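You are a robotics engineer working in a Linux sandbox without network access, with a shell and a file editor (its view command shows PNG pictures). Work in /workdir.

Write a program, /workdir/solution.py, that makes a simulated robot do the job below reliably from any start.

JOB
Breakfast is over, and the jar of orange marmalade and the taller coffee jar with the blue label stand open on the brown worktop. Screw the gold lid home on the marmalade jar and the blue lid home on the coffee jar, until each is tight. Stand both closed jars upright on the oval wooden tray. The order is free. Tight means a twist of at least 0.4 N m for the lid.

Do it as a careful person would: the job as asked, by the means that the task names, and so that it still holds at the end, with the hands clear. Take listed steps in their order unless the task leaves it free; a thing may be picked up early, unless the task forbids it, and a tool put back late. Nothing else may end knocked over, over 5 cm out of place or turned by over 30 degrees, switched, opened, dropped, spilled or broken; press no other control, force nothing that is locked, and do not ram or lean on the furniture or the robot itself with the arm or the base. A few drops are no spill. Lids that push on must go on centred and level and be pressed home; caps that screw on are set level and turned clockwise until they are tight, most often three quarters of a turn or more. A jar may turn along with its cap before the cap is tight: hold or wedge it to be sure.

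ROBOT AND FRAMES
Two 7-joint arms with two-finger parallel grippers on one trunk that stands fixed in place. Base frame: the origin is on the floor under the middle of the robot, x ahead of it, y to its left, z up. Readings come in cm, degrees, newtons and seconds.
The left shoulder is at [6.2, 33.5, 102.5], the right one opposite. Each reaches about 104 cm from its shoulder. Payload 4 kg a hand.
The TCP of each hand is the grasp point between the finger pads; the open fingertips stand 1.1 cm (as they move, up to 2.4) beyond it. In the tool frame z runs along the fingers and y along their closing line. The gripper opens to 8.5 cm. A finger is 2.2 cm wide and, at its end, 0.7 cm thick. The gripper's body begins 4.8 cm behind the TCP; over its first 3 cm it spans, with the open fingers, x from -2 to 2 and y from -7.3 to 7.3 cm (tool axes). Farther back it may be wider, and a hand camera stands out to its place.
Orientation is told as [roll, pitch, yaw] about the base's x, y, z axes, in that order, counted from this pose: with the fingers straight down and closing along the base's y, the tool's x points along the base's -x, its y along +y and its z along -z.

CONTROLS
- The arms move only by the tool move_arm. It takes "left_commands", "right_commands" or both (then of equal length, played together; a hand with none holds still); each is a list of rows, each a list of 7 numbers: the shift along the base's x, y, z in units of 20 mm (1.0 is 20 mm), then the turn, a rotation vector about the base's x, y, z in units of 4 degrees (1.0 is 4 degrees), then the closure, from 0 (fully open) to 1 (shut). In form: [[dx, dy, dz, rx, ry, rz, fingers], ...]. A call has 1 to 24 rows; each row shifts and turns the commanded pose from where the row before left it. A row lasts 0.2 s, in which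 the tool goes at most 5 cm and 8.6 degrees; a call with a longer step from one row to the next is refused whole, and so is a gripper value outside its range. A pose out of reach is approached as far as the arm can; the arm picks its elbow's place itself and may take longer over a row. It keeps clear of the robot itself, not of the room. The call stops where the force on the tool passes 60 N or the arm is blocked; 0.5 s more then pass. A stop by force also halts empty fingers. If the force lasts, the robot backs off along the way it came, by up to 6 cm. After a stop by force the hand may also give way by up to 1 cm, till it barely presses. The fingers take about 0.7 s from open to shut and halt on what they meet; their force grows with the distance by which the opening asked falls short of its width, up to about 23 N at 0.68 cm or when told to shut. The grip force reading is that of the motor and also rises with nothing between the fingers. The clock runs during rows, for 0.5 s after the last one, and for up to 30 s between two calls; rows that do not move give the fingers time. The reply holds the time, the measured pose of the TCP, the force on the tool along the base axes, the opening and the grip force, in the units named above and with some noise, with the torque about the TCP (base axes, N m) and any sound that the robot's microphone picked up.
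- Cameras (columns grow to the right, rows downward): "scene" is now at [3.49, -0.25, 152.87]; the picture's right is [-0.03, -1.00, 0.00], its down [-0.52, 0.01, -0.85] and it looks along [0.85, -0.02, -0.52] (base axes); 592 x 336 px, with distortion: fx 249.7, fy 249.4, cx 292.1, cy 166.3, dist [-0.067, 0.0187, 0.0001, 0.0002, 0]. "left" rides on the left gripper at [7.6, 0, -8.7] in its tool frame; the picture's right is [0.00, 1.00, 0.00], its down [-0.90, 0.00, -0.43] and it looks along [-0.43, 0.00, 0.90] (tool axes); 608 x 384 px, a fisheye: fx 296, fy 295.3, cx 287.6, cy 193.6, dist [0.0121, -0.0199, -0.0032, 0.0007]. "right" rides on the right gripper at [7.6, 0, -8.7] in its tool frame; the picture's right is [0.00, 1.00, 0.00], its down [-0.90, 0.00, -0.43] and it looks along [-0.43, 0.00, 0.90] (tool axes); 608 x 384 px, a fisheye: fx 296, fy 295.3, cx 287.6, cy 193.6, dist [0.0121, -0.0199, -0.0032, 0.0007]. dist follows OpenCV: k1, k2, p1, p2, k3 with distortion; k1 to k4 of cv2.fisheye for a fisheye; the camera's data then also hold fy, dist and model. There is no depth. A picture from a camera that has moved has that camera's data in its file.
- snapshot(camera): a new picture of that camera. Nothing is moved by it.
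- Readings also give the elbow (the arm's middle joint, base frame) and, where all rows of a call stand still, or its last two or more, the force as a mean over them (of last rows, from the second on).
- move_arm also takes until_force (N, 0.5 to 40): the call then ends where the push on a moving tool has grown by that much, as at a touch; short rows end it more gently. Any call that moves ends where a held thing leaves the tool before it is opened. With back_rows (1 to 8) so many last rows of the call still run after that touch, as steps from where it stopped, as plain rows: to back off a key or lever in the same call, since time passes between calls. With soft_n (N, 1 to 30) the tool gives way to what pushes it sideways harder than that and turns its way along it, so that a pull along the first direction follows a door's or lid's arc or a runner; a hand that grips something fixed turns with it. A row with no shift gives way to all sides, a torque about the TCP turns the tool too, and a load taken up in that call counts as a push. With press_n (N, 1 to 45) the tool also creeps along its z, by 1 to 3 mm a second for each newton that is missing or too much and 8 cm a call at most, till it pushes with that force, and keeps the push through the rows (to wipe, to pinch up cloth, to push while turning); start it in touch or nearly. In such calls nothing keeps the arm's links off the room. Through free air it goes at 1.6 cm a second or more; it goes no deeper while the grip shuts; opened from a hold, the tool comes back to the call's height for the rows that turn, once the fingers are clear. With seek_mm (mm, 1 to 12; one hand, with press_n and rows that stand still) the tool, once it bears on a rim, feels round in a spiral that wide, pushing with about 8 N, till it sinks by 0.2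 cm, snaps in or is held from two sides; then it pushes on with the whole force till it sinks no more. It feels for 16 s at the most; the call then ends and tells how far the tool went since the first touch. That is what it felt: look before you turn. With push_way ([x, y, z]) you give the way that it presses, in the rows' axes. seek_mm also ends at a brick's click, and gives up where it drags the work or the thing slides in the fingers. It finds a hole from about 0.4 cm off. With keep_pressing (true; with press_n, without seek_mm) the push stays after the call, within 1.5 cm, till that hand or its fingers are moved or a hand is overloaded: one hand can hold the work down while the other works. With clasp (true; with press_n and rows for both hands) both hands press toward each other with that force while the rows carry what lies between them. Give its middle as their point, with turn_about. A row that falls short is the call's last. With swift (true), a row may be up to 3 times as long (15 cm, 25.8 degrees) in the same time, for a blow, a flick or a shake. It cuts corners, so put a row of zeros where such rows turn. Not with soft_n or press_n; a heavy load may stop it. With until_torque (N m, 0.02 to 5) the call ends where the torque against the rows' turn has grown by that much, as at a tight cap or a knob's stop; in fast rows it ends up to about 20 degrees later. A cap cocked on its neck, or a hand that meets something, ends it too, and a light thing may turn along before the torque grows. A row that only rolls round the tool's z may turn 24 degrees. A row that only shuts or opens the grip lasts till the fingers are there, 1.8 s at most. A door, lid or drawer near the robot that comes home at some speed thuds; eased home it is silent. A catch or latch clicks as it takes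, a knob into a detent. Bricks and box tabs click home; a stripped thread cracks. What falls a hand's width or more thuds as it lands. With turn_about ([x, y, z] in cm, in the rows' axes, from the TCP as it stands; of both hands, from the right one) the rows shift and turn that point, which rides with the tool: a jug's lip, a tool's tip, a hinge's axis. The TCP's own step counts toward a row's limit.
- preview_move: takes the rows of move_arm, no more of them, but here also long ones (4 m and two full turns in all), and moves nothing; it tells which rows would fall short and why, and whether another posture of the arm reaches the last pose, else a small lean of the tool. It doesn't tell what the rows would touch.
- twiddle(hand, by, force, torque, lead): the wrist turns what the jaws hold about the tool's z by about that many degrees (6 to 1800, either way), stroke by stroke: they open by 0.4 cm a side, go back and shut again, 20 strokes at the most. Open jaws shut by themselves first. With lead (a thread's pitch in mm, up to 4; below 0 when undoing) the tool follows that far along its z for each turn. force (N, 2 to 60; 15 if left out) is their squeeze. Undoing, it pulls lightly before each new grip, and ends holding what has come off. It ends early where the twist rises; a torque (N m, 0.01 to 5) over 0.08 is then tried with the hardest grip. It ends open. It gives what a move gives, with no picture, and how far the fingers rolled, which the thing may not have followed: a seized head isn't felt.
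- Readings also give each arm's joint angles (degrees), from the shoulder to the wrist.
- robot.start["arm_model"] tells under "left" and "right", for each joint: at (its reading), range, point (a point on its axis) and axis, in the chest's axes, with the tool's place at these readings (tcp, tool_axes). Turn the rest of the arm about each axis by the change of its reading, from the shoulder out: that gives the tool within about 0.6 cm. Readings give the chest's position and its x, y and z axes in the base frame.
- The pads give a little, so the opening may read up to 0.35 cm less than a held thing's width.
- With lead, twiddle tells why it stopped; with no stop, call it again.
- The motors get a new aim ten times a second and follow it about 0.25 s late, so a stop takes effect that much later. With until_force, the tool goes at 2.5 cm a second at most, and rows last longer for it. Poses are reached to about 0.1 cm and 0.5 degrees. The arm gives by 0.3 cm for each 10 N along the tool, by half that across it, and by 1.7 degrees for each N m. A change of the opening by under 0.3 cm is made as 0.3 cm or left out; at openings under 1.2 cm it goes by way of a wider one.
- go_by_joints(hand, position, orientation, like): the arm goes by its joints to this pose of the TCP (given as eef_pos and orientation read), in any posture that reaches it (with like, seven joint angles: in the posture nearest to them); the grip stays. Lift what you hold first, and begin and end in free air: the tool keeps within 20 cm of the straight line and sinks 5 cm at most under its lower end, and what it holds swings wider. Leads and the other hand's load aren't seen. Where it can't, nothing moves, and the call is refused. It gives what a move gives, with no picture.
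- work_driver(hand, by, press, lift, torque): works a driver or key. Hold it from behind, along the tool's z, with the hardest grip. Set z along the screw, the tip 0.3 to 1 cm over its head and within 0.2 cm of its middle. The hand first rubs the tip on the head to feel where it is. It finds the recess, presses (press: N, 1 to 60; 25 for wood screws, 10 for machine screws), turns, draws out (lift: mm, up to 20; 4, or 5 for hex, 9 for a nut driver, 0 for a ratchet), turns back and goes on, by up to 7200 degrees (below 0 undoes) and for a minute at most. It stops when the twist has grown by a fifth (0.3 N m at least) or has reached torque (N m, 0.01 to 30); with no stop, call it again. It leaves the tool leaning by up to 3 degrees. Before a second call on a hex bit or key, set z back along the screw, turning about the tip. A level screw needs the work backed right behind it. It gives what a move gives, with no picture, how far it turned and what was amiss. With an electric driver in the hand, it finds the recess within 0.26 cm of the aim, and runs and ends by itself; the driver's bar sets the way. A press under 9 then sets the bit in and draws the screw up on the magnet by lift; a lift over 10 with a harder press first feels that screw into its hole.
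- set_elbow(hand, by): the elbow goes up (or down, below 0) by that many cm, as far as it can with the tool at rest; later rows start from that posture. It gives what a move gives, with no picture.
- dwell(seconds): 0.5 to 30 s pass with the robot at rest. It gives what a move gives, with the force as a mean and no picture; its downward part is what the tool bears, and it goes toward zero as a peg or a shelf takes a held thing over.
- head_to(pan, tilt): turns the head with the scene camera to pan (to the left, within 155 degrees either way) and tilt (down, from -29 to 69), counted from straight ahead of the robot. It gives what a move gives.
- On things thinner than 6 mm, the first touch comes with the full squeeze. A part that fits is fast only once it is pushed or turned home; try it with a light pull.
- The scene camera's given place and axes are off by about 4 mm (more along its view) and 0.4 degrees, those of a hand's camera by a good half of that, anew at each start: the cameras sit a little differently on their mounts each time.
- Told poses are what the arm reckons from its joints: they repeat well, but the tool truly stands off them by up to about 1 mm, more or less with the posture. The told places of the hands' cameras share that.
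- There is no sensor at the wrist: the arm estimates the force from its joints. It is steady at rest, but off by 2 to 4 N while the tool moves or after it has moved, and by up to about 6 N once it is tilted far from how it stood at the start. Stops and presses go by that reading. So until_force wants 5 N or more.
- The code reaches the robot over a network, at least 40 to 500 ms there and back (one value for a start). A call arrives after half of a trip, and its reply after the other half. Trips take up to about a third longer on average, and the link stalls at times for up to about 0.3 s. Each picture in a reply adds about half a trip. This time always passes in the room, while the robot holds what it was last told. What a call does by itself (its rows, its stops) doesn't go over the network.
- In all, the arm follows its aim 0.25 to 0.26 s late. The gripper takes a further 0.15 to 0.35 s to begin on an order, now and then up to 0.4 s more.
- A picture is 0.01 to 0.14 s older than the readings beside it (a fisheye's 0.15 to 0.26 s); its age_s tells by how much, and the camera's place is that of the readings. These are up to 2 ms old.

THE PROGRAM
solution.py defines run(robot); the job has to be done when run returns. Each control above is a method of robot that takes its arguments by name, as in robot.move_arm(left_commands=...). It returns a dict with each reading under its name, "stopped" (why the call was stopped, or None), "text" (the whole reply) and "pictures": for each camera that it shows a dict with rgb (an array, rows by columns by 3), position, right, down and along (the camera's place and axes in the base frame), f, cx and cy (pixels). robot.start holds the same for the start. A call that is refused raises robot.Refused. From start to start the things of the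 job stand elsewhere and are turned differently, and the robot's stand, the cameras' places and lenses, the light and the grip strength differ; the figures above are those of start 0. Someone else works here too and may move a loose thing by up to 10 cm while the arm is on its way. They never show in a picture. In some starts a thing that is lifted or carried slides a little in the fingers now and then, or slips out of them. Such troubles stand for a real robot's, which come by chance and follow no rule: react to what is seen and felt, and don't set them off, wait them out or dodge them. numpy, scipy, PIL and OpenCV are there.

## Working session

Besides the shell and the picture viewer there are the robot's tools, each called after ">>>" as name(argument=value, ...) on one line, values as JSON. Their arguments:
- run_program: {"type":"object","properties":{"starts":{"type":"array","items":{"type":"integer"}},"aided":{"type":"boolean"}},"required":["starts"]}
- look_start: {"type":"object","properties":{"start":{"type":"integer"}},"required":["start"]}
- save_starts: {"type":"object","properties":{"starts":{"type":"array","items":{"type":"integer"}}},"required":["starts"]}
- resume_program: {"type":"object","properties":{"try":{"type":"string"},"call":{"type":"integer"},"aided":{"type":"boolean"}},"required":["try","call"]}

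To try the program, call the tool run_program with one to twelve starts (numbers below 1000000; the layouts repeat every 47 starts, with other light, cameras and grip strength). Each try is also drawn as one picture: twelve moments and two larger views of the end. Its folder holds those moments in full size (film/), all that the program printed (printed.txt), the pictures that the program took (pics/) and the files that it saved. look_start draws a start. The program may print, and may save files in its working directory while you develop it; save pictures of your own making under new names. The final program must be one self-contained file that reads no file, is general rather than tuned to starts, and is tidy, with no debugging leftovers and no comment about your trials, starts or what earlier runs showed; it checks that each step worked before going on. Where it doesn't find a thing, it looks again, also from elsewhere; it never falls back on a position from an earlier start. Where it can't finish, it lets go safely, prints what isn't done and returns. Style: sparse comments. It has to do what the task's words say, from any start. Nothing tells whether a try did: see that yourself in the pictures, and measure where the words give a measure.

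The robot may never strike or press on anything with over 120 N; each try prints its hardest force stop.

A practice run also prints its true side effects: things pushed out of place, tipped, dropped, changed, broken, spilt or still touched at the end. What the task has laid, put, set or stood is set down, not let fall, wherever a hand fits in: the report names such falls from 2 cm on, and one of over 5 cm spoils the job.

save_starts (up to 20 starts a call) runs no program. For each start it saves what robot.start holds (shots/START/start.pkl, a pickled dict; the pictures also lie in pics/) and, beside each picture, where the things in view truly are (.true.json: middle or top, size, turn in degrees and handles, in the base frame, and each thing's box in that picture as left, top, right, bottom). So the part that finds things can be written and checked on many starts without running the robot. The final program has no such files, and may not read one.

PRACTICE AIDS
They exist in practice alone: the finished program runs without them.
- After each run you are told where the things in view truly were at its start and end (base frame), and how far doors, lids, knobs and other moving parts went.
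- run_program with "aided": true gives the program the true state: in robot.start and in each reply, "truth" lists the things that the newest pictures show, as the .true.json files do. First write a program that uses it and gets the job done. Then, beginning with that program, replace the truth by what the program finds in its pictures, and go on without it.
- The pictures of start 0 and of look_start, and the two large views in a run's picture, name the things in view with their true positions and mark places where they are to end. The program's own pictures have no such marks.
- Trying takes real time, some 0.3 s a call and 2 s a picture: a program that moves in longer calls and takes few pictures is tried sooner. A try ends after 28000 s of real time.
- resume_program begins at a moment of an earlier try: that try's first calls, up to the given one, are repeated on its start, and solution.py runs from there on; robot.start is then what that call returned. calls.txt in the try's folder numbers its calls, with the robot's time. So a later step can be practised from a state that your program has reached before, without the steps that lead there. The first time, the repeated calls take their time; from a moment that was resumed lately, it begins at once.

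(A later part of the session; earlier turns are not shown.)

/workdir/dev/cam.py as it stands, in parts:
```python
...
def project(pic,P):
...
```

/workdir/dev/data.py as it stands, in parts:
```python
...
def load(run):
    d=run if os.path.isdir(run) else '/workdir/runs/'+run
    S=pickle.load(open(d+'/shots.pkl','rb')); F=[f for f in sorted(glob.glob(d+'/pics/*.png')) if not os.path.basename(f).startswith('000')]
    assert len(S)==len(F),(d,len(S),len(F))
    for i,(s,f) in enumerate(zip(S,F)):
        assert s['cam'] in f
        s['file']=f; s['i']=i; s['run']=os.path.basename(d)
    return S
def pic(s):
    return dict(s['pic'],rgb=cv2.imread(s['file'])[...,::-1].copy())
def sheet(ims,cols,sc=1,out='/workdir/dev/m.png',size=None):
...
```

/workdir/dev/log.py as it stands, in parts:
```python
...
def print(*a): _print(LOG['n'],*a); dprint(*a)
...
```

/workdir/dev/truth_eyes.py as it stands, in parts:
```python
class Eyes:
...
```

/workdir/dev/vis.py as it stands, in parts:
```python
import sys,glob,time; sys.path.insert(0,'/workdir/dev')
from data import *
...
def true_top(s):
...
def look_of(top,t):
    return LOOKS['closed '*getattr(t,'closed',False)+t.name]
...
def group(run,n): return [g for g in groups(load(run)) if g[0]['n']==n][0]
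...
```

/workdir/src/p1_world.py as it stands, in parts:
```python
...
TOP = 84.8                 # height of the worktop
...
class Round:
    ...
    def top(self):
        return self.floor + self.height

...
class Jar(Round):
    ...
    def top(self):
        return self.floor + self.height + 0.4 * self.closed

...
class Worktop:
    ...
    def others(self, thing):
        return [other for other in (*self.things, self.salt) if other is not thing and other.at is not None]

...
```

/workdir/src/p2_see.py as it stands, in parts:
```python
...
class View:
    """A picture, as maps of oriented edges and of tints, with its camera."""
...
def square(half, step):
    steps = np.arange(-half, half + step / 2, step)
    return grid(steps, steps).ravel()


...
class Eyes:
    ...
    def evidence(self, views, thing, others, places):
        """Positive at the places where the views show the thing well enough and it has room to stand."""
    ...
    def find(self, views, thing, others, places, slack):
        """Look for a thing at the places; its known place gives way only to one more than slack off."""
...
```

```bash
cd /workdir && python dev/scan.py 035 | cut -c1-170 | grep -v shift; for s in 98 99 120 105; do echo "== $s"; grep -B9 'Setback' runs/035_start$s/log.txt | grep -v 'snap left\|snap right w' | cut -c1-135; done
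```

```text
35_start105 [2, 3] Setback: the coffee jar has moved.
35_start113 [1, 1]
35_start114 [1, 1]
35_start115 [1, 2]
35_start120 [1, 1] Setback: the coffee jar has moved.
35_start127 [1, 1]
35_start128 [1, 1]
035_start96 [3, 1]
035_start98 [1, 1] Setback: the marmalade jar is not well between the fingers. Setback: the coffee jar has slipped.
035_start99 [2, 1] Setback: the coffee jar has moved. Setback: the blue lid is not to be seen from above.
aim blue lid [(0.5, 'start99'), (0.53, 'start99'), (0.54, 'tart120')]
aim coffee jar [(0.07, 'tart115'), (0.09, 'start98'), (0.09, 'tart105')]
aim gold lid [(0.2, 'start96'), (0.42, 'tart127'), (0.47, 'tart113')]
aim marmalade jar [(0.04, 'start98'), (0.08, 'start98'), (0.11, 'start99')]
survey blue lid [(0.78, 'tart105'), (0.81, 'tart105'), (0.81, 'tart105')]
survey coffee jar [(-0.03, 'tart105'), (-0.02, 'tart105'), (0.0, 'tart105')]
survey gold lid [(0.63, 'tart127'), (0.64, 'tart127'), (0.65, 'tart127')]
survey marmalade jar [(0.12, 'tart105'), (0.14, 'tart105'), (0.15, 'tart114')]
survey salt shaker [(-0.0, 'tart113'), (0.03, 'tart113'), (0.03, 'tart113')]
== 98
 67  119.7 L move_ar grip<set_down<carry | 65.77 -27.13 91.62 -37.4 71.9 F -1.2 -0.4 -2.5 Tz -0.11 0.08 w 8.53 0.1 q 56 58 13 83 -15 -3
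 68  121.4 L move_ar set_down<carry<hold | 65.77 -27.12 91.58 -37.5 71.9 F -0.9 -0.4 -2.6 Tz -0.12 0.04 w 8.53 0.0 q 56 58 13 83 -15 -3
 69  123.5 L move_ar arrive<move<hold | 65.81 -27.14 90.83 -37.4 89.0 F -2.4 2.1 -2.4 Tz -0.12 -0.03 w 8.53 0.1 q 57 68 13 84 -17 -58 -
 70  125.5 L move_ar grip<seize<hold | 65.81 -27.12 90.79 -37.4 89.0 F -0.5 2.8 -1.4 Tz -0.13 -0.34 w 6.92 30.9 q 57 68 13 84 -17 -58 -
 71  128.2 R move_ar arrive<move<pinpoint | 62.78 -33.99 107.53 66.0 0.1 F 0.8 1.2 -0.6 Tz 0.0 -0.1 w 8.53 0.1 q 3 37 10 49 -6 94 71 E 
 72  128.2 snap right centre<pinpoint<_pin2
 73  133.5 R move_ar arrive<move<pinpoint | 61.50 -21.00 107.54 -53.7 -0.1 F -0.2 1.3 0.5 Tz -0.04 -0.05 w 8.53 0.1 q 26 38 34 50 -21 9
 74  133.5 snap right centre<pinpoint<_pin2
    PIN marmalade jar 66.60-27.80j err -0.00+0.00j shift 0.98
Setback: the marmalade jar is not well between the fingers.
--
        * coffee jar [83.6, -26.8, 93.0] -> [81.7, -23.1, 93.1] tilt 0 yaw 151.0
201  351.6 L move_ar arrive<move<carry | 81.30 -22.70 91.53 -43.7 76.6 F -1.5 1.7 -8.7 Tz -0.11 -0.06 w 7.28 30.8 q 36 68 7 60 26 -28 -
        * coffee jar [81.7, -23.1, 93.1] -> [79.9, -19.0, 94.5] tilt 8 yaw 154.0
202  354.0 L move_ar arrive<move<carry | 79.50 -18.68 93.80 -41.0 76.9 F -2.2 1.5 -7.8 Tz -0.1 0.06 w 7.56 30.6 q 37 62 10 72 20 -33 -2
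        * coffee jar [79.9, -19.0, 94.5] -> [77.8, -14.7, 93.0] tilt 2 yaw 155.0
203  356.4 L move_ar arrive<move<carry | 77.63 -14.66 94.19 -38.2 77.5 F 0.9 2.7 0.0 Tz -0.11 -0.07 w 7.76 30.4 q 38 58 12 82 14 -39 -2
204  358.2 L move_ar lower<set_down<carry | 77.63 -14.68 94.18 -38.2 77.6 F -1.8 2.6 -3.4 Tz -0.1 0.06 w 7.76 29.7 q 38 58 12 82 14 -39
205  359.5 L move_ar grip<set_down<carry | 77.51 -14.76 94.20 -38.3 77.6 F -1.7 1.7 -3.1 Tz -0.1 0.01 w 8.53 0.1 q 38 58 12 82 14 -40 -
206  361.2 L move_ar set_down<carry<hold | 77.52 -14.73 94.18 -38.2 77.6 F -1.7 1.4 -3.0 Tz -0.1 0.0 w 8.53 0.1 q 38 58 12 82 14 -40 -1
Setback: the coffee jar has slipped.
== 99
        * blue lid [72.4, -15.5, 88.8] -> [71.4, -14.9, 88.7] tilt 0 yaw -56.0
 27   51.8 R move_ar arrive<move<carry | 71.41 -14.94 89.97 45.7 0.1 F 0.1 0.8 0.7 Tz -0.16 -0.12 w 6.45 42.8 q 18 60 11 35 -10 86 34 E
 28   51.8 snap scene watch<carry
        * blue lid [71.4, -14.9, 88.7] -> [71.4, -14.9, 86.1] tilt 0 yaw -56.0
 31   56.3 R move_ar lower<set_down<carry | 71.48 -14.89 87.40 45.7 0.0 F -0.2 -0.2 6.1 Tz -0.15 -0.11 w 6.45 42.1 q 19 61 14 38 -12 82
 32   58.0 R move_ar grip<set_down<carry | 71.47 -14.89 87.38 45.7 -0.1 F 1.1 -0.3 -0.5 Tz -0.12 -0.1 w 8.53 0.1 q 19 61 14 38 -12 82 3
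 33   59.7 R move_ar set_down<carry | 71.47 -14.89 87.39 45.7 -0.1 F 1.1 -0.2 -0.6 Tz -0.13 -0.11 w 8.53 0.0 q 19 61 14 38 -12 82 35 E 
Setback: the coffee jar has moved.
--
    AIM blue lid 71.57-14.77j err 0.17+0.13j shift 0.21
 87  143.7 R move_ar arrive<move<approach | 71.38 -14.97 88.98 46.2 0.3 F 1.2 -1.1 0.7 Tz -0.18 -0.06 w 8.53 0.0 q 20 60 19 37 -17 84 3
 88  145.4 R move_ar arrive<move<approach | 71.36 -14.97 87.00 46.2 0.4 F 0.8 -0.7 -0.3 Tz -0.12 -0.04 w 8.53 0.0 q 21 61 18 40 -17 81 
 89  147.4 R move_ar grip<seize<close | 71.37 -14.98 87.04 46.2 0.4 F 0.5 -0.5 2.4 Tz -0.14 -0.03 w 6.45 42.4 q 21 61 18 40 -16 81 37 E
 90  147.4 snap right centre<depth<_dp2
        * blue lid [71.4, -14.9, 86.1] -> [71.4, -14.9, 88.0] tilt 1 yaw -56.0
 91  152.8 R move_ar arrive<move<close | 71.35 -14.96 88.92 46.2 0.4 F 2.7 0.2 -0.1 Tz -0.13 -0.4 w 6.45 42.5 q 20 60 19 37 -16 84 37 E
        * blue lid [71.4, -14.9, 88.0] -> [71.4, -14.9, 86.1] tilt 1 yaw -56.0
 92  155.6 R move_ar lower<close | 71.33 -15.01 87.10 46.2 0.4 F 1.4 0.8 0.3 Tz -0.14 -0.37 w 6.45 42.4 q 21 61 18 40 -16 81 37 E 41 -2
Setback: the blue lid is not to be seen from above.
== 120
  PLAN right blue lid [ 72.1 -18.5  87.4  12.8   0. ] [ 71.2 -14.6  87.4  61.2   0. ] False
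 40   85.7 R move_ar arrive<move<approach | 67.43 -19.61 107.61 13.1 -0.2 F -0.1 0.5 0.6 Tz -0.07 0.03 w 8.47 0.1 q 15 52 18 19 -15 110
 41   85.7 snap scene watch<approach<carry
 44   90.2 R move_ar arrive<move<approach | 72.13 -18.42 93.36 13.0 -0.1 F -0.9 -0.4 1.4 Tz -0.08 0.11 w 8.47 0.1 q 16 60 17 30 -14 92 
 45   90.2 snap scene watch<approach<carry
Setback: the coffee jar has moved.
== 105
    PIN gold lid 68.08-5.98j err 0.08+0.02j shift 0.37
 77  130.3 R move_ar arrive<move<approach | 63.57 -8.06 107.51 24.1 -0.2 F 0.9 -1.0 0.0 Tz 0.07 0.11 w 8.5 0.0 q 28 52 25 21 -20 109 5 
 78  130.3 snap scene watch<approach<close
 81  133.4 R move_ar arrive<move<approach | 68.06 -5.91 93.06 24.1 0.0 F 0.0 -0.2 1.1 Tz -0.06 0.11 w 8.5 0.1 q 29 60 23 31 -20 92 7 E 
 82  133.4 snap scene watch<approach<close
Setback: the coffee jar has moved.
```

```bash
cd /workdir && grep -h 'SURVEY\|SEEN coffee\|Setback' runs/035_start105/log.txt | cut -c1-80 | head -12; cat > dev/v17.py <<'EOF'
import sys; sys.path.insert(0,'/workdir/dev')
from vis import *
ims=[]
for r,n in (('035_start99',28),('035_start120',45),('035_start105',82)):
    g=group(r,n); top=true_top(g[-1])
    for t in top.things: t.at=g[0]['at'][t.name]
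    E=Eyes(None,top); V=[View(pic(s)) for s in g]; t=top.jars[1]; was=t.at
    e0=[round(float(E.evidence(v,t,top.others(t),was+square(.8,.2)).max()),2) for v in (V,V[:1],V[1:2],V[2:])]
    E.find(V,t,top.others(t),t.at+square(11.2,.7),2.5); new=t.at; t.at=was
    e1=[round(float(E.evidence(v,t,top.others(t),np.array([new])).max()),2) for v in (V,V[:1],V[1:2],V[2:])]
    print(r,np.round(was,1),e0,np.round(new,1),e1)
    for s,v in zip(g,V):
        im=pic(s)['rgb'].copy(); L=look_of(top,t)
        for at,c in ((was,(0,255,0)),(new,(255,0,0))):
            o=np.exp(1j*np.angle(v.at-at))
            for q in v.project(at+o*L.edges[0],TOP+L.edges[1].real): cv2.circle(im,(int(q.real),int(q.imag)),1 if s['cam']=='scene' else 2,c,-1)
        ims.append((im,f"{r} {s['cam']}"))
s=[s for s in load('035_start99') if s['tag'].startswith('centre<depth')]
ims+=[(pic(x)['rgb'],f"99 depth {x['n']}") for x in s[:3]]
sheet(ims,3,.7)
EOF
python dev/v17.py
```

```text
  SURVEY True 5 58.75 -32.333333333333336
    SEEN coffee jar 94.46-14.18j err 0.46+0.32j ev 0.06
  SURVEY True 3 58.75 -32.333333333333336
    SEEN coffee jar 94.46-14.18j err 0.46+0.32j ev -0.02
Setback: the coffee jar has moved.
  SURVEY True 5 58.75 -32.333333333333336
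    SEEN coffee jar 94.40-14.24j err 0.40+0.26j ev 0.03
  SURVEY True 3 58.75 -32.333333333333336
    SEEN coffee jar 94.40-14.24j err 0.40+0.26j ev -0.03
  SURVEY True 3 58.75 -32.333333333333336
    SEEN coffee jar 94.40-14.24j err 0.40+0.26j ev 0.00
  SURVEY True 3 58.75 -32.333333333333336Traceback (most recent call last):
  File "/workdir/dev/v17.py", line 5, in <module>
    g=group(r,n); top=true_top(g[-1])
  File "/workdir/dev/vis.py", line 35, in group
    def group(run,n): return [g for g in groups(load(run)) if g[0]['n']==n][0]
                             ~~~~~~~~~~~~~~~~~~~~~~~~~~~~~~~~~~~~~~~~~~~~~~^^^
IndexError: list index out of range
```

View /workdir/dev/m.png

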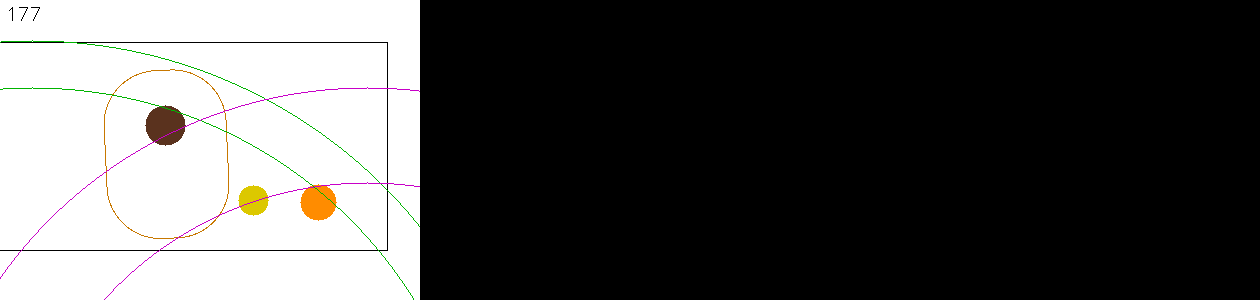

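```bash
cd /workdir && ls && ls runs | tail -15 && cat dev/v17.py && cat dev/vis.py && cat dev/data.py && cat dev/build.sh
```

```text
dev
pics
runs
shots
solution.py
src
start0
034_start111
034_start112
034_start94
034_start97
034_start98
035_start105
035_start113
035_start114
035_start115
035_start120
035_start127
035_start128
035_start96
035_start98
035_start99
import sys; sys.path.insert(0,'/workdir/dev')
from vis import *
ims=[]
for r,n in (('035_start99',28),('035_start120',45),('035_start105',82)):
    g=group(r,n); top=true_top(g[-1])
    for t in top.things: t.at=g[0]['at'][t.name]
    E=Eyes(None,top); V=[View(pic(s)) for s in g]; t=top.jars[1]; was=t.at
    e0=[round(float(E.evidence(v,t,top.others(t),was+square(.8,.2)).max()),2) for v in (V,V[:1],V[1:2],V[2:])]
    E.find(V,t,top.others(t),t.at+square(11.2,.7),2.5); new=t.at; t.at=was
    e1=[round(float(E.evidence(v,t,top.others(t),np.array([new])).max()),2) for v in (V,V[:1],V[1:2],V[2:])]
    print(r,np.round(was,1),e0,np.round(new,1),e1)
    for s,v in zip(g,V):
        im=pic(s)['rgb'].copy(); L=look_of(top,t)
        for at,c in ((was,(0,255,0)),(new,(255,0,0))):
            o=np.exp(1j*np.angle(v.at-at))
            for q in v.project(at+o*L.edges[0],TOP+L.edges[1].real): cv2.circle(im,(int(q.real),int(q.imag)),1 if s['cam']=='scene' else 2,c,-1)
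        ims.append((im,f"{r} {s['cam']}"))
s=[s for s in load('035_start99') if s['tag'].startswith('centre<depth')]
ims+=[(pic(x)['rgb'],f"99 depth {x['n']}") for x in s[:3]]
sheet(ims,3,.7)
import sys,glob,time; sys.path.insert(0,'/workdir/dev')
from data import *
exec(open('/workdir/src/p1_world.py').read()); exec(open('/workdir/src/p2_see.py').read()); exec(open('/workdir/src/p3_plan.py').read())
def runs(*pats): return sorted(sum((glob.glob('/workdir/runs/'+p+'_*') for p in pats or('024','025','026')),[]))
def groups(S):
    G=[]
    for s in S:
        t=s['tag'].split('<')[0]
        if t=='survey' and s['cam']!='scene' and G and G[-1][0]['tag'].startswith('survey'): G[-1].append(s)
        elif t=='survey' or t=='watch' and s['cam']!='scene' or t not in('watch','aim'): G.append([s])
        else: G[-1].append(s)
    return G
def true_top(s):
    top=Worktop(); k=s['known']
    for j,c in zip(top.jars,s['closed']): j.closed=c
    for t in top.things:
        if t.name in k:
            t.at=complex(*k[t.name]['centre'][:2])
            if t is top.tray: t.way=k[t.name]['yaw']+90
            else: t.floor=k[t.name]['foot_top_z'][0]-TOP
    if 'salt' in k: top.salt.at=complex(*k['salt']['centre'][:2])
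    return top
def look_of(top,t):
    return LOOKS['closed '*getattr(t,'closed',False)+t.name]
def crop(s,top,t,at=None,half=9,size=260,tint=True):
    v=View(pic(s)); L=look_of(top,t); at=t.at if at is None else at; o=np.exp(1j*np.angle(v.at-at)); fl=getattr(t,'floor',0)
    if t is top.tray: o=unit(t.way); half=20
    px=v.project(at+o*L.edges[0],TOP+fl+L.edges[1].real); c=v.project(np.array(at),TOP+t.top/2)
    d=np.hypot(abs(v.at-at),v.z-TOP-t.top/2); k=size/2/(half*v.camera['f']/d)
    M=np.array([[k,0,size/2-k*c.real],[0,k,size/2-k*c.imag]]); im=cv2.warpAffine(pic(s)['rgb'],M,(size,size),flags=cv2.INTER_CUBIC)
    for q in (px-c)*k+size/2*(1+1j): cv2.circle(im,(int(q.real),int(q.imag)),1,(0,255,0),-1)
    out=[(im,f"{s['run'][:3]}_{s['run'][9:]} {s['n']} {s['cam']}")]
    if tint: out.append((cv2.warpAffine((v.tint(L.tint)*255).astype('u1'),M,(size,size)),''))
    return out
def group(run,n): return [g for g in groups(load(run)) if g[0]['n']==n][0]
def centre_shots(r):
    out=[]; S=[s for s in load(r) if s['tag'].startswith('centre')]
    for a,b in zip(S[::2],S[1::2]):
        top=true_top(b); p=place_of(a['pic']['position']); t=min((t for t in top.things[1:] if t.at is not None),key=lambda t:abs(t.at-p)); out.append((top,t,a,b))
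    return out
import glob,pickle,cv2,numpy as np,os
def load(run):
    d=run if os.path.isdir(run) else '/workdir/runs/'+run
    S=pickle.load(open(d+'/shots.pkl','rb')); F=[f for f in sorted(glob.glob(d+'/pics/*.png')) if not os.path.basename(f).startswith('000')]
    assert len(S)==len(F),(d,len(S),len(F))
    for i,(s,f) in enumerate(zip(S,F)):
        assert s['cam'] in f
        s['file']=f; s['i']=i; s['run']=os.path.basename(d)
    return S
def pic(s):
    return dict(s['pic'],rgb=cv2.imread(s['file'])[...,::-1].copy())
def sheet(ims,cols,sc=1,out='/workdir/dev/m.png',size=None):
    L=[]
    for im,t in ims:
        w,h=size or (608,384)
        im=cv2.resize(np.ascontiguousarray(im),(int(w*sc),int(h*sc)),interpolation=cv2.INTER_CUBIC if w*sc>=im.shape[1] else cv2.INTER_AREA)
        if im.ndim==2: im=np.dstack([im]*3)
        cv2.putText(im,t,(3,13),0,.45,(0,0,0),3); cv2.putText(im,t,(3,13),0,.45,(255,255,0)); L.append(im)
    while len(L)%cols: L.append(L[0]*0)
    cv2.imwrite(out,np.vstack([np.hstack(L[r:r+cols]) for r in range(0,len(L),cols)])[...,::-1])
if __name__=='__main__':
    import sys
    S=load(sys.argv[1]); N=[int(a) for a in sys.argv[4:]]
    sheet([(pic(s)['rgb'],f"{s['n']} {s['cam']} {s['tag']}") for s in S if s['n'] in N],int(sys.argv[2]),float(sys.argv[3]))
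cd /workdir; cat src/p1_world.py src/p2_see.py src/p3_plan.py src/p4_act.py $@ > solution.py; python -c "import ast;ast.parse(open('solution.py').read())"
```

```bash
cd /workdir && cat src/p1_world.py src/p2_see.py
```

```text
"""Screw the lids on the marmalade and coffee jars and stand both on the tray.

The left hand takes a jar from the side, brings it within the right hand's
reach and holds it there; the right hand screws the lid on from above.

Lengths are in cm and angles in degrees. A place on the worktop is a complex
number x + iy. A pose is [x, y, z, heading, lean]: the fingers lean from
straight down towards the heading, with the hand camera on that side.
"""
import contextlib
import itertools

import cv2
import numpy as np
from scipy.spatial.transform import Rotation

TOP = 84.8                 # height of the worktop
SAFE = 107.5               # TCP height at which a hand passes over the jars
SHOULDER = {'left': 6.2 + 33.5j, 'right': 6.2 - 33.5j}
SHOULDER_Z = 102.5
ARM = 72.8                 # shoulder to wrist, elbow slightly bent
HAND = 30.95               # wrist to TCP
LIFT_REACH = 90.0          # farther out an arm can only slide a jar
CAMERA_OUT = 7.5           # hand camera's distance from the tool axis
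CAMERA_UP = 8.7            # and behind the TCP
HOLD_Z, HOLD_LEAN = 6.0, 89.0
CARRY_LIFT = 2.6           # leaves a jar room to slide in the fingers without dragging
SLIDE_LIFT = 1.2           # takes most of the weight where the arm can't lift


class Trouble(Exception):
    """A step did not go as planned."""


def unit(degrees):
    return np.exp(1j * np.radians(degrees))


def place_of(pose):
    return pose[..., 0] + 1j * pose[..., 1]


def pose_at(place, z, heading, lean):
    parts = np.broadcast_arrays(np.real(place), np.imag(place), z, heading, lean)
    return np.stack(parts, -1).astype(float)


def bearing(hand, place):
    return np.degrees(np.angle(place - SHOULDER[hand]))


def grid(xs, ys):
    return np.add.outer(xs, 1j * np.asarray(ys))


def tool_axes(pose):
    turn = Rotation.from_euler('ZY', [pose[3], -pose[4]], degrees=True)
    return turn.as_matrix() * [1, -1, -1]


def backed(pose, distance):
    """The pose drawn back along the fingers."""
    lean = np.radians(pose[..., 4])
    place = place_of(pose) - distance * np.sin(lean) * unit(pose[..., 3])
    return pose_at(place, pose[..., 2] + distance * np.cos(lean), pose[..., 3], pose[..., 4])


class Round:
    """An upright cylinder on the worktop."""

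    def __init__(self, name, radius, height, at=None):
        self.name, self.radius, self.height, self.at = name, radius, height, at
        self.floor = 0.0

    @property
    def top(self):
        return self.floor + self.height

    def gap(self, place):
        return abs(place - self.at) - self.radius


class Lid(Round):
    leans = (0.0, 12.0, 24.0, 36.0)
    look_back, stand_off = 6.0, 2.0

    def __init__(self, name, radius, height, grip, travel):
        super().__init__(name, radius, height)
        self.width, self.grip, self.ring = 2 * radius, grip, height
        self.travel = travel       # how far it sinks from the jar's rim until tight

    def grip_z(self, lean):
        lean = np.radians(lean)
        return self.grip - 1.9 * (1 - np.cos(lean)) + 1.1 * np.sin(lean)


class Jar(Round):
    look_back, stand_off = 11.0, 6.0

    def __init__(self, name, radius, height, ring, width, grip, lean, lid):
        super().__init__(name, radius, height)
        self.ring = ring           # height of the circle that shows best from above
        self.width, self.grip, self.leans, self.lid = width, grip, (lean,), lid
        self.closed = self.tight = False

    @property
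    def top(self):
        return self.floor + self.height + 0.4 * self.closed

    def grip_z(self, lean):
        return self.grip


class Tray:
    name = 'tray'
    half, corner = 16.8 + 12.2j, 10.7
    top, inside = 1.7, 0.6

    def __init__(self):
        self.at, self.way = None, 0.0

    def shift(self, place, way):
        """How far its rim would move if it lay at that place and that way."""
        return abs(place - self.at) + (self.half.real - self.half.imag) * abs(unit(way - self.way).imag)

    def floor_at(self, place):
        return self.inside * (self.gap(place) < 0)

    def gap(self, place):
        local = (place - self.at) / unit(self.way)
        u = abs(local.real) - self.half.real + self.corner
        v = abs(local.imag) - self.half.imag + self.corner
        outer = np.hypot(np.maximum(u, 0), np.maximum(v, 0))
        return outer + np.minimum(np.maximum(u, v), 0) - self.corner


class Worktop:
    """What stands where."""
    depth = 41.5

    def __init__(self):
        gold = Lid('gold lid', 3.05, 1.4, 2.25, 1.05)
        blue = Lid('blue lid', 3.27, 2.6, 2.6, 2.2)
        self.jars = [Jar('marmalade jar', 3.6, 10.3, 9.0, 7.12, 5.7, 72.0, gold),
                     Jar('coffee jar', 4.0, 16.3, 13.5, 7.45, 6.4, 77.0, blue)]
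        self.tray = Tray()
        self.salt = Round('salt shaker', 2.1, 8.8)
        self.front = self.side = None
        self.cramped = False       # things may be carried over the lids

    @property
    def open_jars(self):
        return [jar for jar in self.jars if not jar.closed]

    @property
    def things(self):
        return [self.tray, *self.jars, *(jar.lid for jar in self.open_jars)]

    def others(self, thing):
        return [other for other in (*self.things, self.salt) if other is not thing and other.at is not None]

    def margin(self, place):
        """Distance from the nearest edge."""
        x = np.real(place) - self.front
        return np.minimum(np.minimum(x, self.depth - x), np.imag(place) - self.side)

    def free(self, thing, place):
        """Whether the thing could stand there, on the worktop or on the tray."""
        gaps = [other.gap(place) for other in self.others(thing)]
        return min(max(gaps[0] - 0.5, -gaps[0] - 2), *gaps[1:]) > thing.radius + 0.2

    def served(self, jar):
        return jar.closed and self.tray.gap(jar.at) < -jar.radius - 1.0


# ---------------------------------------------------------------- seeing

CAMERAS = ('scene', 'left', 'right')
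FAMILIAR = 0.07            # head start of the place where a thing is expected
# Range of hue and least saturation in the plane of log(red / green) and log(green / blue).
TINTS = {'brown': (-20, 36, 0.03), 'wood': (42, 100, 0.07), 'gold': (58, 150, 0.08),
         'orange': (27, 64, 0.26), 'blue': (185, 290, 0.06)}


class View:
    """A picture, as maps of oriented edges and of tints, with its camera."""

    def __init__(self, picture):
        self.camera = picture
        self.at, self.z = place_of(np.array(picture['position'])), picture['position'][2]
        self.rgb = cv2.GaussianBlur(picture['rgb'].astype(np.float32), (0, 0), 0.85)
        light = np.log(self.rgb + 15)
        light += 1.8 * (light - light.mean(-1, keepdims=True))      # colour counts more than shade
        slope = (cv2.Sobel(light, -1, 1, 0) + 1j * cv2.Sobel(light, -1, 0, 1)) / 8
        power = (abs(slope) ** 2).sum(-1)
        edges = 2 * (slope ** 2).sum(-1) / (power + cv2.GaussianBlur(power, (0, 0), 2) + 0.003)
        self.edges = np.dstack([edges.real, edges.imag]).astype(np.float32)
        red, green, blue = np.moveaxis(np.log(self.rgb + 150), -1, 0)
        self.chroma = red - green + 1j * (green - blue)
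        self.open = np.ones(power.shape, np.float32)
        if picture['model'] == 'fisheye':
            rows, columns = np.indices(power.shape)
            u, v = abs(columns - picture['cx']) / picture['f'], (rows - picture['cy']) / picture['fy']
            fingers = v > np.interp(u, [0.3, 0.32, 0.43, 0.57], [0.57, 0.13, 0.13, 0.33])
            self.open[fingers | (np.hypot(u, v) > 1.05)] = 0

    def project(self, place, z):
        """The pixels of points, as column + i row."""
        camera, k, offset = self.camera, self.camera['dist'], place - self.at
        x, y, depth = (offset.real * a + offset.imag * b + (z - self.z) * c
                       for a, b, c in (camera['right'], camera['down'], camera['along']))
        side = np.hypot(x, y) + 1e-9
        angle = np.minimum(np.arctan2(side, depth), 1.3)
        if camera['model'] == 'fisheye':
            size = angle * np.polyval([*k[::-1], 1], angle ** 2)
        else:
            size = np.tan(angle) * np.polyval([k[4], k[1], k[0], 1], np.tan(angle) ** 2)
        return camera['cx'] + 1j * camera['cy'] + (camera['f'] * x + 1j * camera['fy'] * y) * size / side

    def edge(self, place, z, way, rise=0.0):
        """1 where an edge runs through a point the given way, -1 where one crosses it, 0 where there is none."""
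        pixels = self.project(place, z)
        along = self.project(place + 0.05 * way, z + 0.05 * rise) - pixels
        return -(sample(self.edges, pixels).view(np.complex64)[..., 0] * np.exp(-2j * np.angle(along))).real

    def tint(self, name):
        low, high, least = TINTS[name]
        turned = self.chroma / unit((low + high) / 2)
        inside = (high - low) / 2 - abs(np.degrees(np.angle(turned)))
        return (np.clip(0.5 + inside / 8, 0, 1) * np.clip(2 * abs(turned) / least - 1.5, 0, 1)).astype(np.float32)

    def range(self, solids):
        """How far each pixel sees before it meets the fingers or one of the solids."""
        far = 500 * self.open
        for solid in solids:
            circle = solid.at + solid.radius * unit(np.arange(0, 360, 20))
            rings = np.append(self.project(circle, TOP), self.project(circle, TOP + solid.top))
            hull = cv2.convexHull(np.c_[rings.real, rings.imag].round().astype(np.int32))
            cover = cv2.fillConvexPoly(np.full_like(far, 500), hull, float(solid.gap(self.at)))
            far = np.minimum(far, cover)
        return far


def sample(layer, pixels):
    return cv2.remap(layer, pixels.real.astype(np.float32), pixels.imag.astype(np.float32), cv2.INTER_LINEAR)


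def arc(radius, height, span=180, count=16):
    """Edge marks round a circle: place, height and the edge's direction in both."""
    way = unit(span * (2 * np.arange(count) + 1 - count) / count)
    return [(radius * w, height, 1j * w, 0) for w in way]


def sides(*profile):
    return [(radius * unit(side), height, 0, 1) for radius, height in profile for side in (-80, 80)]


def band(radius, *heights):
    return [mark for height in heights for mark in arc(radius, height, 65, 5)]


class Look:
    """What a thing shows to a camera on its x side: edges, and spots with and without a tint."""

    def __init__(self, enough, edges, tint, weight, within, without=()):
        self.enough, self.edges, self.tint = enough, np.array(edges).T, tint
        self.spots = np.array([mark[:2] for mark in (*within, *without)]).T
        self.signs = weight * np.array([1 / len(within) for _ in within] + [-1 / len(without) for _ in without])


def lid_look(radius, height, tint):
    edges = arc(radius - 0.1, height - 0.1, count=24) + arc(radius, 0.1, 60, 6)
    face = arc(0.8 * radius, height, count=10) + arc(0.35 * radius, height, count=3)
    return Look(0.72, edges, tint, 1.0, face, arc(radius + 1.2, 0, 90, 6) + arc(-radius - 1.2, height, 90, 6))


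def tray_look():
    out = unit(np.arange(5, 360, 10))
    middle = Tray.half - Tray.corner * (1 + 1j)
    rim = middle.real * np.sign(out.real) + 1j * middle.imag * np.sign(out.imag) + Tray.corner * out
    rim, out = np.append(rim, grid([-4, 0, 4], [-Tray.half.imag, Tray.half.imag])), np.append(out, [-1j, 1j] * 3)
    return Look(0.8, [(p, 1.6, 1j * w, 0) for p, w in zip(rim, out)], 'wood', 1.0,
                [(p, 1) for p in np.append(rim - 2 * out, rim[::3] / 2)], [(p, 1) for p in rim + 2 * out])


def corner_look():
    steps = np.arange(1.5, 40, 2)
    line, inward = np.append(steps, 1j * steps), np.repeat([1j, 1], len(steps))
    return Look(0.7, [(p, 0, 1j * w, 0) for p, w in zip(line, inward)], 'brown', 1.0,
                [(p, 0) for p in np.append(line + inward, line + 3 * inward)],
                [(p, 0) for p in np.append(line - inward, line - 3 * inward)])


MARMALADE = sides(*((3.6, h) for h in np.arange(0.7, 7.5, 0.9))) + arc(3.55, 0.4, 70, 11) + arc(3.6, 6.15, 50, 7)
COFFEE = (sides((4, 0.8), (4.05, 1.8), (4.05, 2.8), (4, 3.8), (3.85, 5), (3.7, 7.2), (3.8, 8.3), (3.9, 9.4),
                (3.9, 10.4), (3.8, 11.5)) + arc(3.95, 0.7, 70, 11) + arc(3.75, 8.3, 60, 6))
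LOOKS = {
    'worktop corner': corner_look(),
    'tray': tray_look(),
    'gold lid': lid_look(3.05, 1.4, 'gold'),
    'blue lid': lid_look(3.27, 2.6, 'blue'),
    'marmalade jar': Look(
        0.36, MARMALADE + arc(2.65, 10.25, count=11) + arc(-2.6, 8, 80, 8),
        'orange', 0.2, band(3.5, 0.9) + band(3.3, 6.8, 7.7)),
    'closed marmalade jar': Look(
        0.4, MARMALADE + arc(2.8, 10.5) + arc(3.0, 9.3, 60, 7),
        'gold', 0.2, arc(1.8, 10.6, count=6), band(3.5, 0.9, 7)),
    'coffee jar': Look(
        0.3, COFFEE + arc(2.95, 16.2, count=10) + arc(-2.6, 13.2, 80, 3) + sides((3, 14.5), (3, 15.6)),
        'blue', 0.1, band(3.8, 2.5, 4.5, 7), band(3.8, 9.5, 11.5)),
    'closed coffee jar': Look(
        0.5, COFFEE + arc(3.1, 16.45) + arc(3.25, 13.85, 60, 6) + sides((3.25, 14.4), (3.25, 15.7)),
        'blue', 0.3, arc(1.8, 16.5, count=6) + band(3.25, 15.2)),
    'salt shaker': Look(
        0.6, sides((1.8, 1), (1.8, 2), (1.7, 3), (1.6, 4)) + arc(1.7, 0.4, 70, 5) + arc(1.4, 4.7, 50, 2),
        'brown', 0.5, sides((3.2, 1), (3.2, 4)) + arc(3.2, 0, 60, 2), band(1.2, 1.5, 3.5)),
}


def match(views, look, solids, places, ways=None, floor=0.0):
    """How well the views show a look at each of the places, leaving out what the solids hide."""
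    total = seen = 0.0
    for view in views:
        turn = (np.exp(1j * np.angle(view.at - places)) if ways is None else unit(ways))[..., None]
        far, base = view.range(solids), TOP + np.reshape(floor, (-1, 1))

        place, z = places[:, None] + turn * look.edges[0], base + look.edges[1].real
        visible = sample(far, view.project(place, z)) > abs(place - view.at)
        total += (view.edge(place, z, turn * look.edges[2], look.edges[3].real) * visible).mean(1)
        seen += visible.mean(1)

        place = places[:, None] + turn * look.spots[0]
        pixels = view.project(place, base + look.spots[1].real)
        total += (sample(view.tint(look.tint), pixels) * (sample(far, pixels) > abs(place - view.at))) @ look.signs
    return total / (seen + 0.5)


def square(half, step):
    steps = np.arange(-half, half + step / 2, step)
    return grid(steps, steps).ravel()


def summit(score, places, step):
    """The highest score near the places, which lie a step apart, and where it is."""
    peaks = places[spread(places, -score(places), 5, 2.5 * step)]
    for half in (step, step / 3):
        around = peaks[:, None] + square(half, half / 4)
        scores = score(around.ravel()).reshape(around.shape)
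        peaks = around[np.arange(len(peaks)), scores.argmax(1)]
    return scores.max(), peaks[scores.max(1).argmax()]


class Eyes:
    def __init__(self, body, top):
        self.body, self.top = body, top
        self.alarms = []

    def take(self, *cameras):
        return [View(self.body.call('snapshot', camera=name)['pictures'][name]) for name in cameras]

    def find_edges(self, views):
        look = LOOKS['worktop corner']
        score, corner = summit(lambda places: match(views, look, [], places, 0), 58 - 33j + square(20, 1), 1)
        if score > look.enough:
            self.top.front, self.top.side = corner.real, corner.imag
        return score > look.enough

    def find_tray(self, views, places, slack):
        tray, look, ways = self.top.tray, LOOKS['tray'], np.arange(0, 180, 15)
        jars = [jar for jar in self.top.jars if jar.at is not None]
        for step in (0.6, 0.2, 0.1):
            places, ways = (both.ravel() for both in np.meshgrid(places, ways))
            off = np.full(len(places), np.inf) if tray.at is None else tray.shift(places, ways)
            scores = match(views, look, jars, places, ways) + 2 * FAMILIAR * (off < 1.5)
            best = scores.argmax()
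            place, way = places[best], ways[best]
            places, ways = place + square(3 * step, step), way + 5 * step * np.arange(-4, 5)
        if scores[best] > look.enough and off[best] > slack:
            tray.at, tray.way = place, way
        return scores[best] > look.enough

    def evidence(self, views, thing, others, places):
        """Positive at the places where the views show the thing well enough and it has room to stand."""
        tray, solids = self.top.tray, [other for other in others if isinstance(other, Round)]
        look = LOOKS[f'closed {thing.name}' if isinstance(thing, Jar) and thing.closed else thing.name]
        room = np.min([abs(tray.gap(places) + 0.3), *(solid.gap(places) for solid in solids)], 0)
        score = match(views, look, solids, places, floor=tray.floor_at(places))
        needed = look.enough * min(1, 1.3 - 0.06 * len(views))      # many views may each be fainter
        return score * (room > thing.radius - 1.5) - needed

    def find(self, views, thing, others, places, slack):
        """Look for a thing at the places; its known place gives way only to one more than slack off."""
        def score(at):
            familiar = thing.at is not None and abs(at - thing.at) < 1.5
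            return self.evidence(views, thing, others, at) + FAMILIAR * familiar

        best, place = summit(score, places, 0.7)
        if best > 0 and (thing.at is None or abs(place - thing.at) > slack):
            thing.at, thing.floor = place, self.top.tray.floor_at(place)
        return best > 0

    def survey(self, views):
        """Find everything on the worktop; tells whether that worked."""
        top = self.top
        if top.front is None and not self.find_edges(views):
            return False
        corner = top.front + 1j * top.side
        if not self.find_tray(views, corner + grid(np.arange(8, 36, 2), np.arange(10, 76, 2)).ravel(), 1.5):
            return False
        places = corner + grid(np.arange(1, top.depth, 0.7), np.arange(1, 72, 0.7)).ravel()
        lids, found = [jar.lid for jar in top.open_jars], []
        for thing in 2 * (lids + top.jars):
            found = [other for other in found if other is not thing]
            if self.find(views, thing, found, places, 1.3):
                found.append(thing)
        beyond = places + 52j
        self.find(views, top.salt, found, beyond[(top.tray.gap(beyond) > 2) & (beyond.imag < 70)], 1.3)
        return len(found) == len(lids + top.jars)

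    def watch(self, held=None):
        """Look through all cameras for a thing that has left its place; returns the views by camera."""
        views = self.take(*CAMERAS)
        for thing in self.top.things:
            was = dict(vars(thing))
            if thing is self.top.tray:
                self.find_tray(views, thing.at + square(12, 2), 2.5)
            elif thing is not held:
                self.find(views, thing, self.top.others(thing), thing.at + square(11.2, 0.7), 2.5)
            if vars(thing) != was and all(abs(thing.at - place) > 2 for place in self.alarms):
                self.alarms.append(thing.at)
                raise Trouble(f'the {thing.name} has moved')
            vars(thing).update(was)
        return dict(zip(CAMERAS, views))

    def aim(self, views, thing):
        """A thing's place from a hand's views on the way to it; the last one must show it by itself."""
        others = self.top.others(thing)
        best, place = summit(lambda at: self.evidence(views, thing, others, at), thing.at + square(2.4, 0.4), 0.4)
        if min(best, self.evidence(views[-1:], thing, others, place + square(0.4, 0.1)).max()) < -FAMILIAR:
            raise Trouble(f'the {thing.name} is not to be seen where it was')
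        return place

    def centre(self, thing):
        """The middle of the circles that a lid or a jar's neck shows to the right camera above it."""
        view, = self.take('right')
        radii, way = np.meshgrid(np.arange(2.1, 3.4, 0.05), unit(np.arange(0, 360, 5)), indexing='ij')
        z = TOP + thing.floor + thing.ring

        def score(places):
            edges = view.edge(places[:, None] + (radii * way).ravel(), z, 1j * way.ravel())
            return (np.maximum(edges.reshape(-1, *way.shape).mean(2), 0) ** 4).sum(1)

        best, place = summit(score, thing.at + square(1.8, 0.15), 0.15)
        if best < 1.5:
            raise Trouble(f'the {thing.name} is not to be seen from above')
        return place
```

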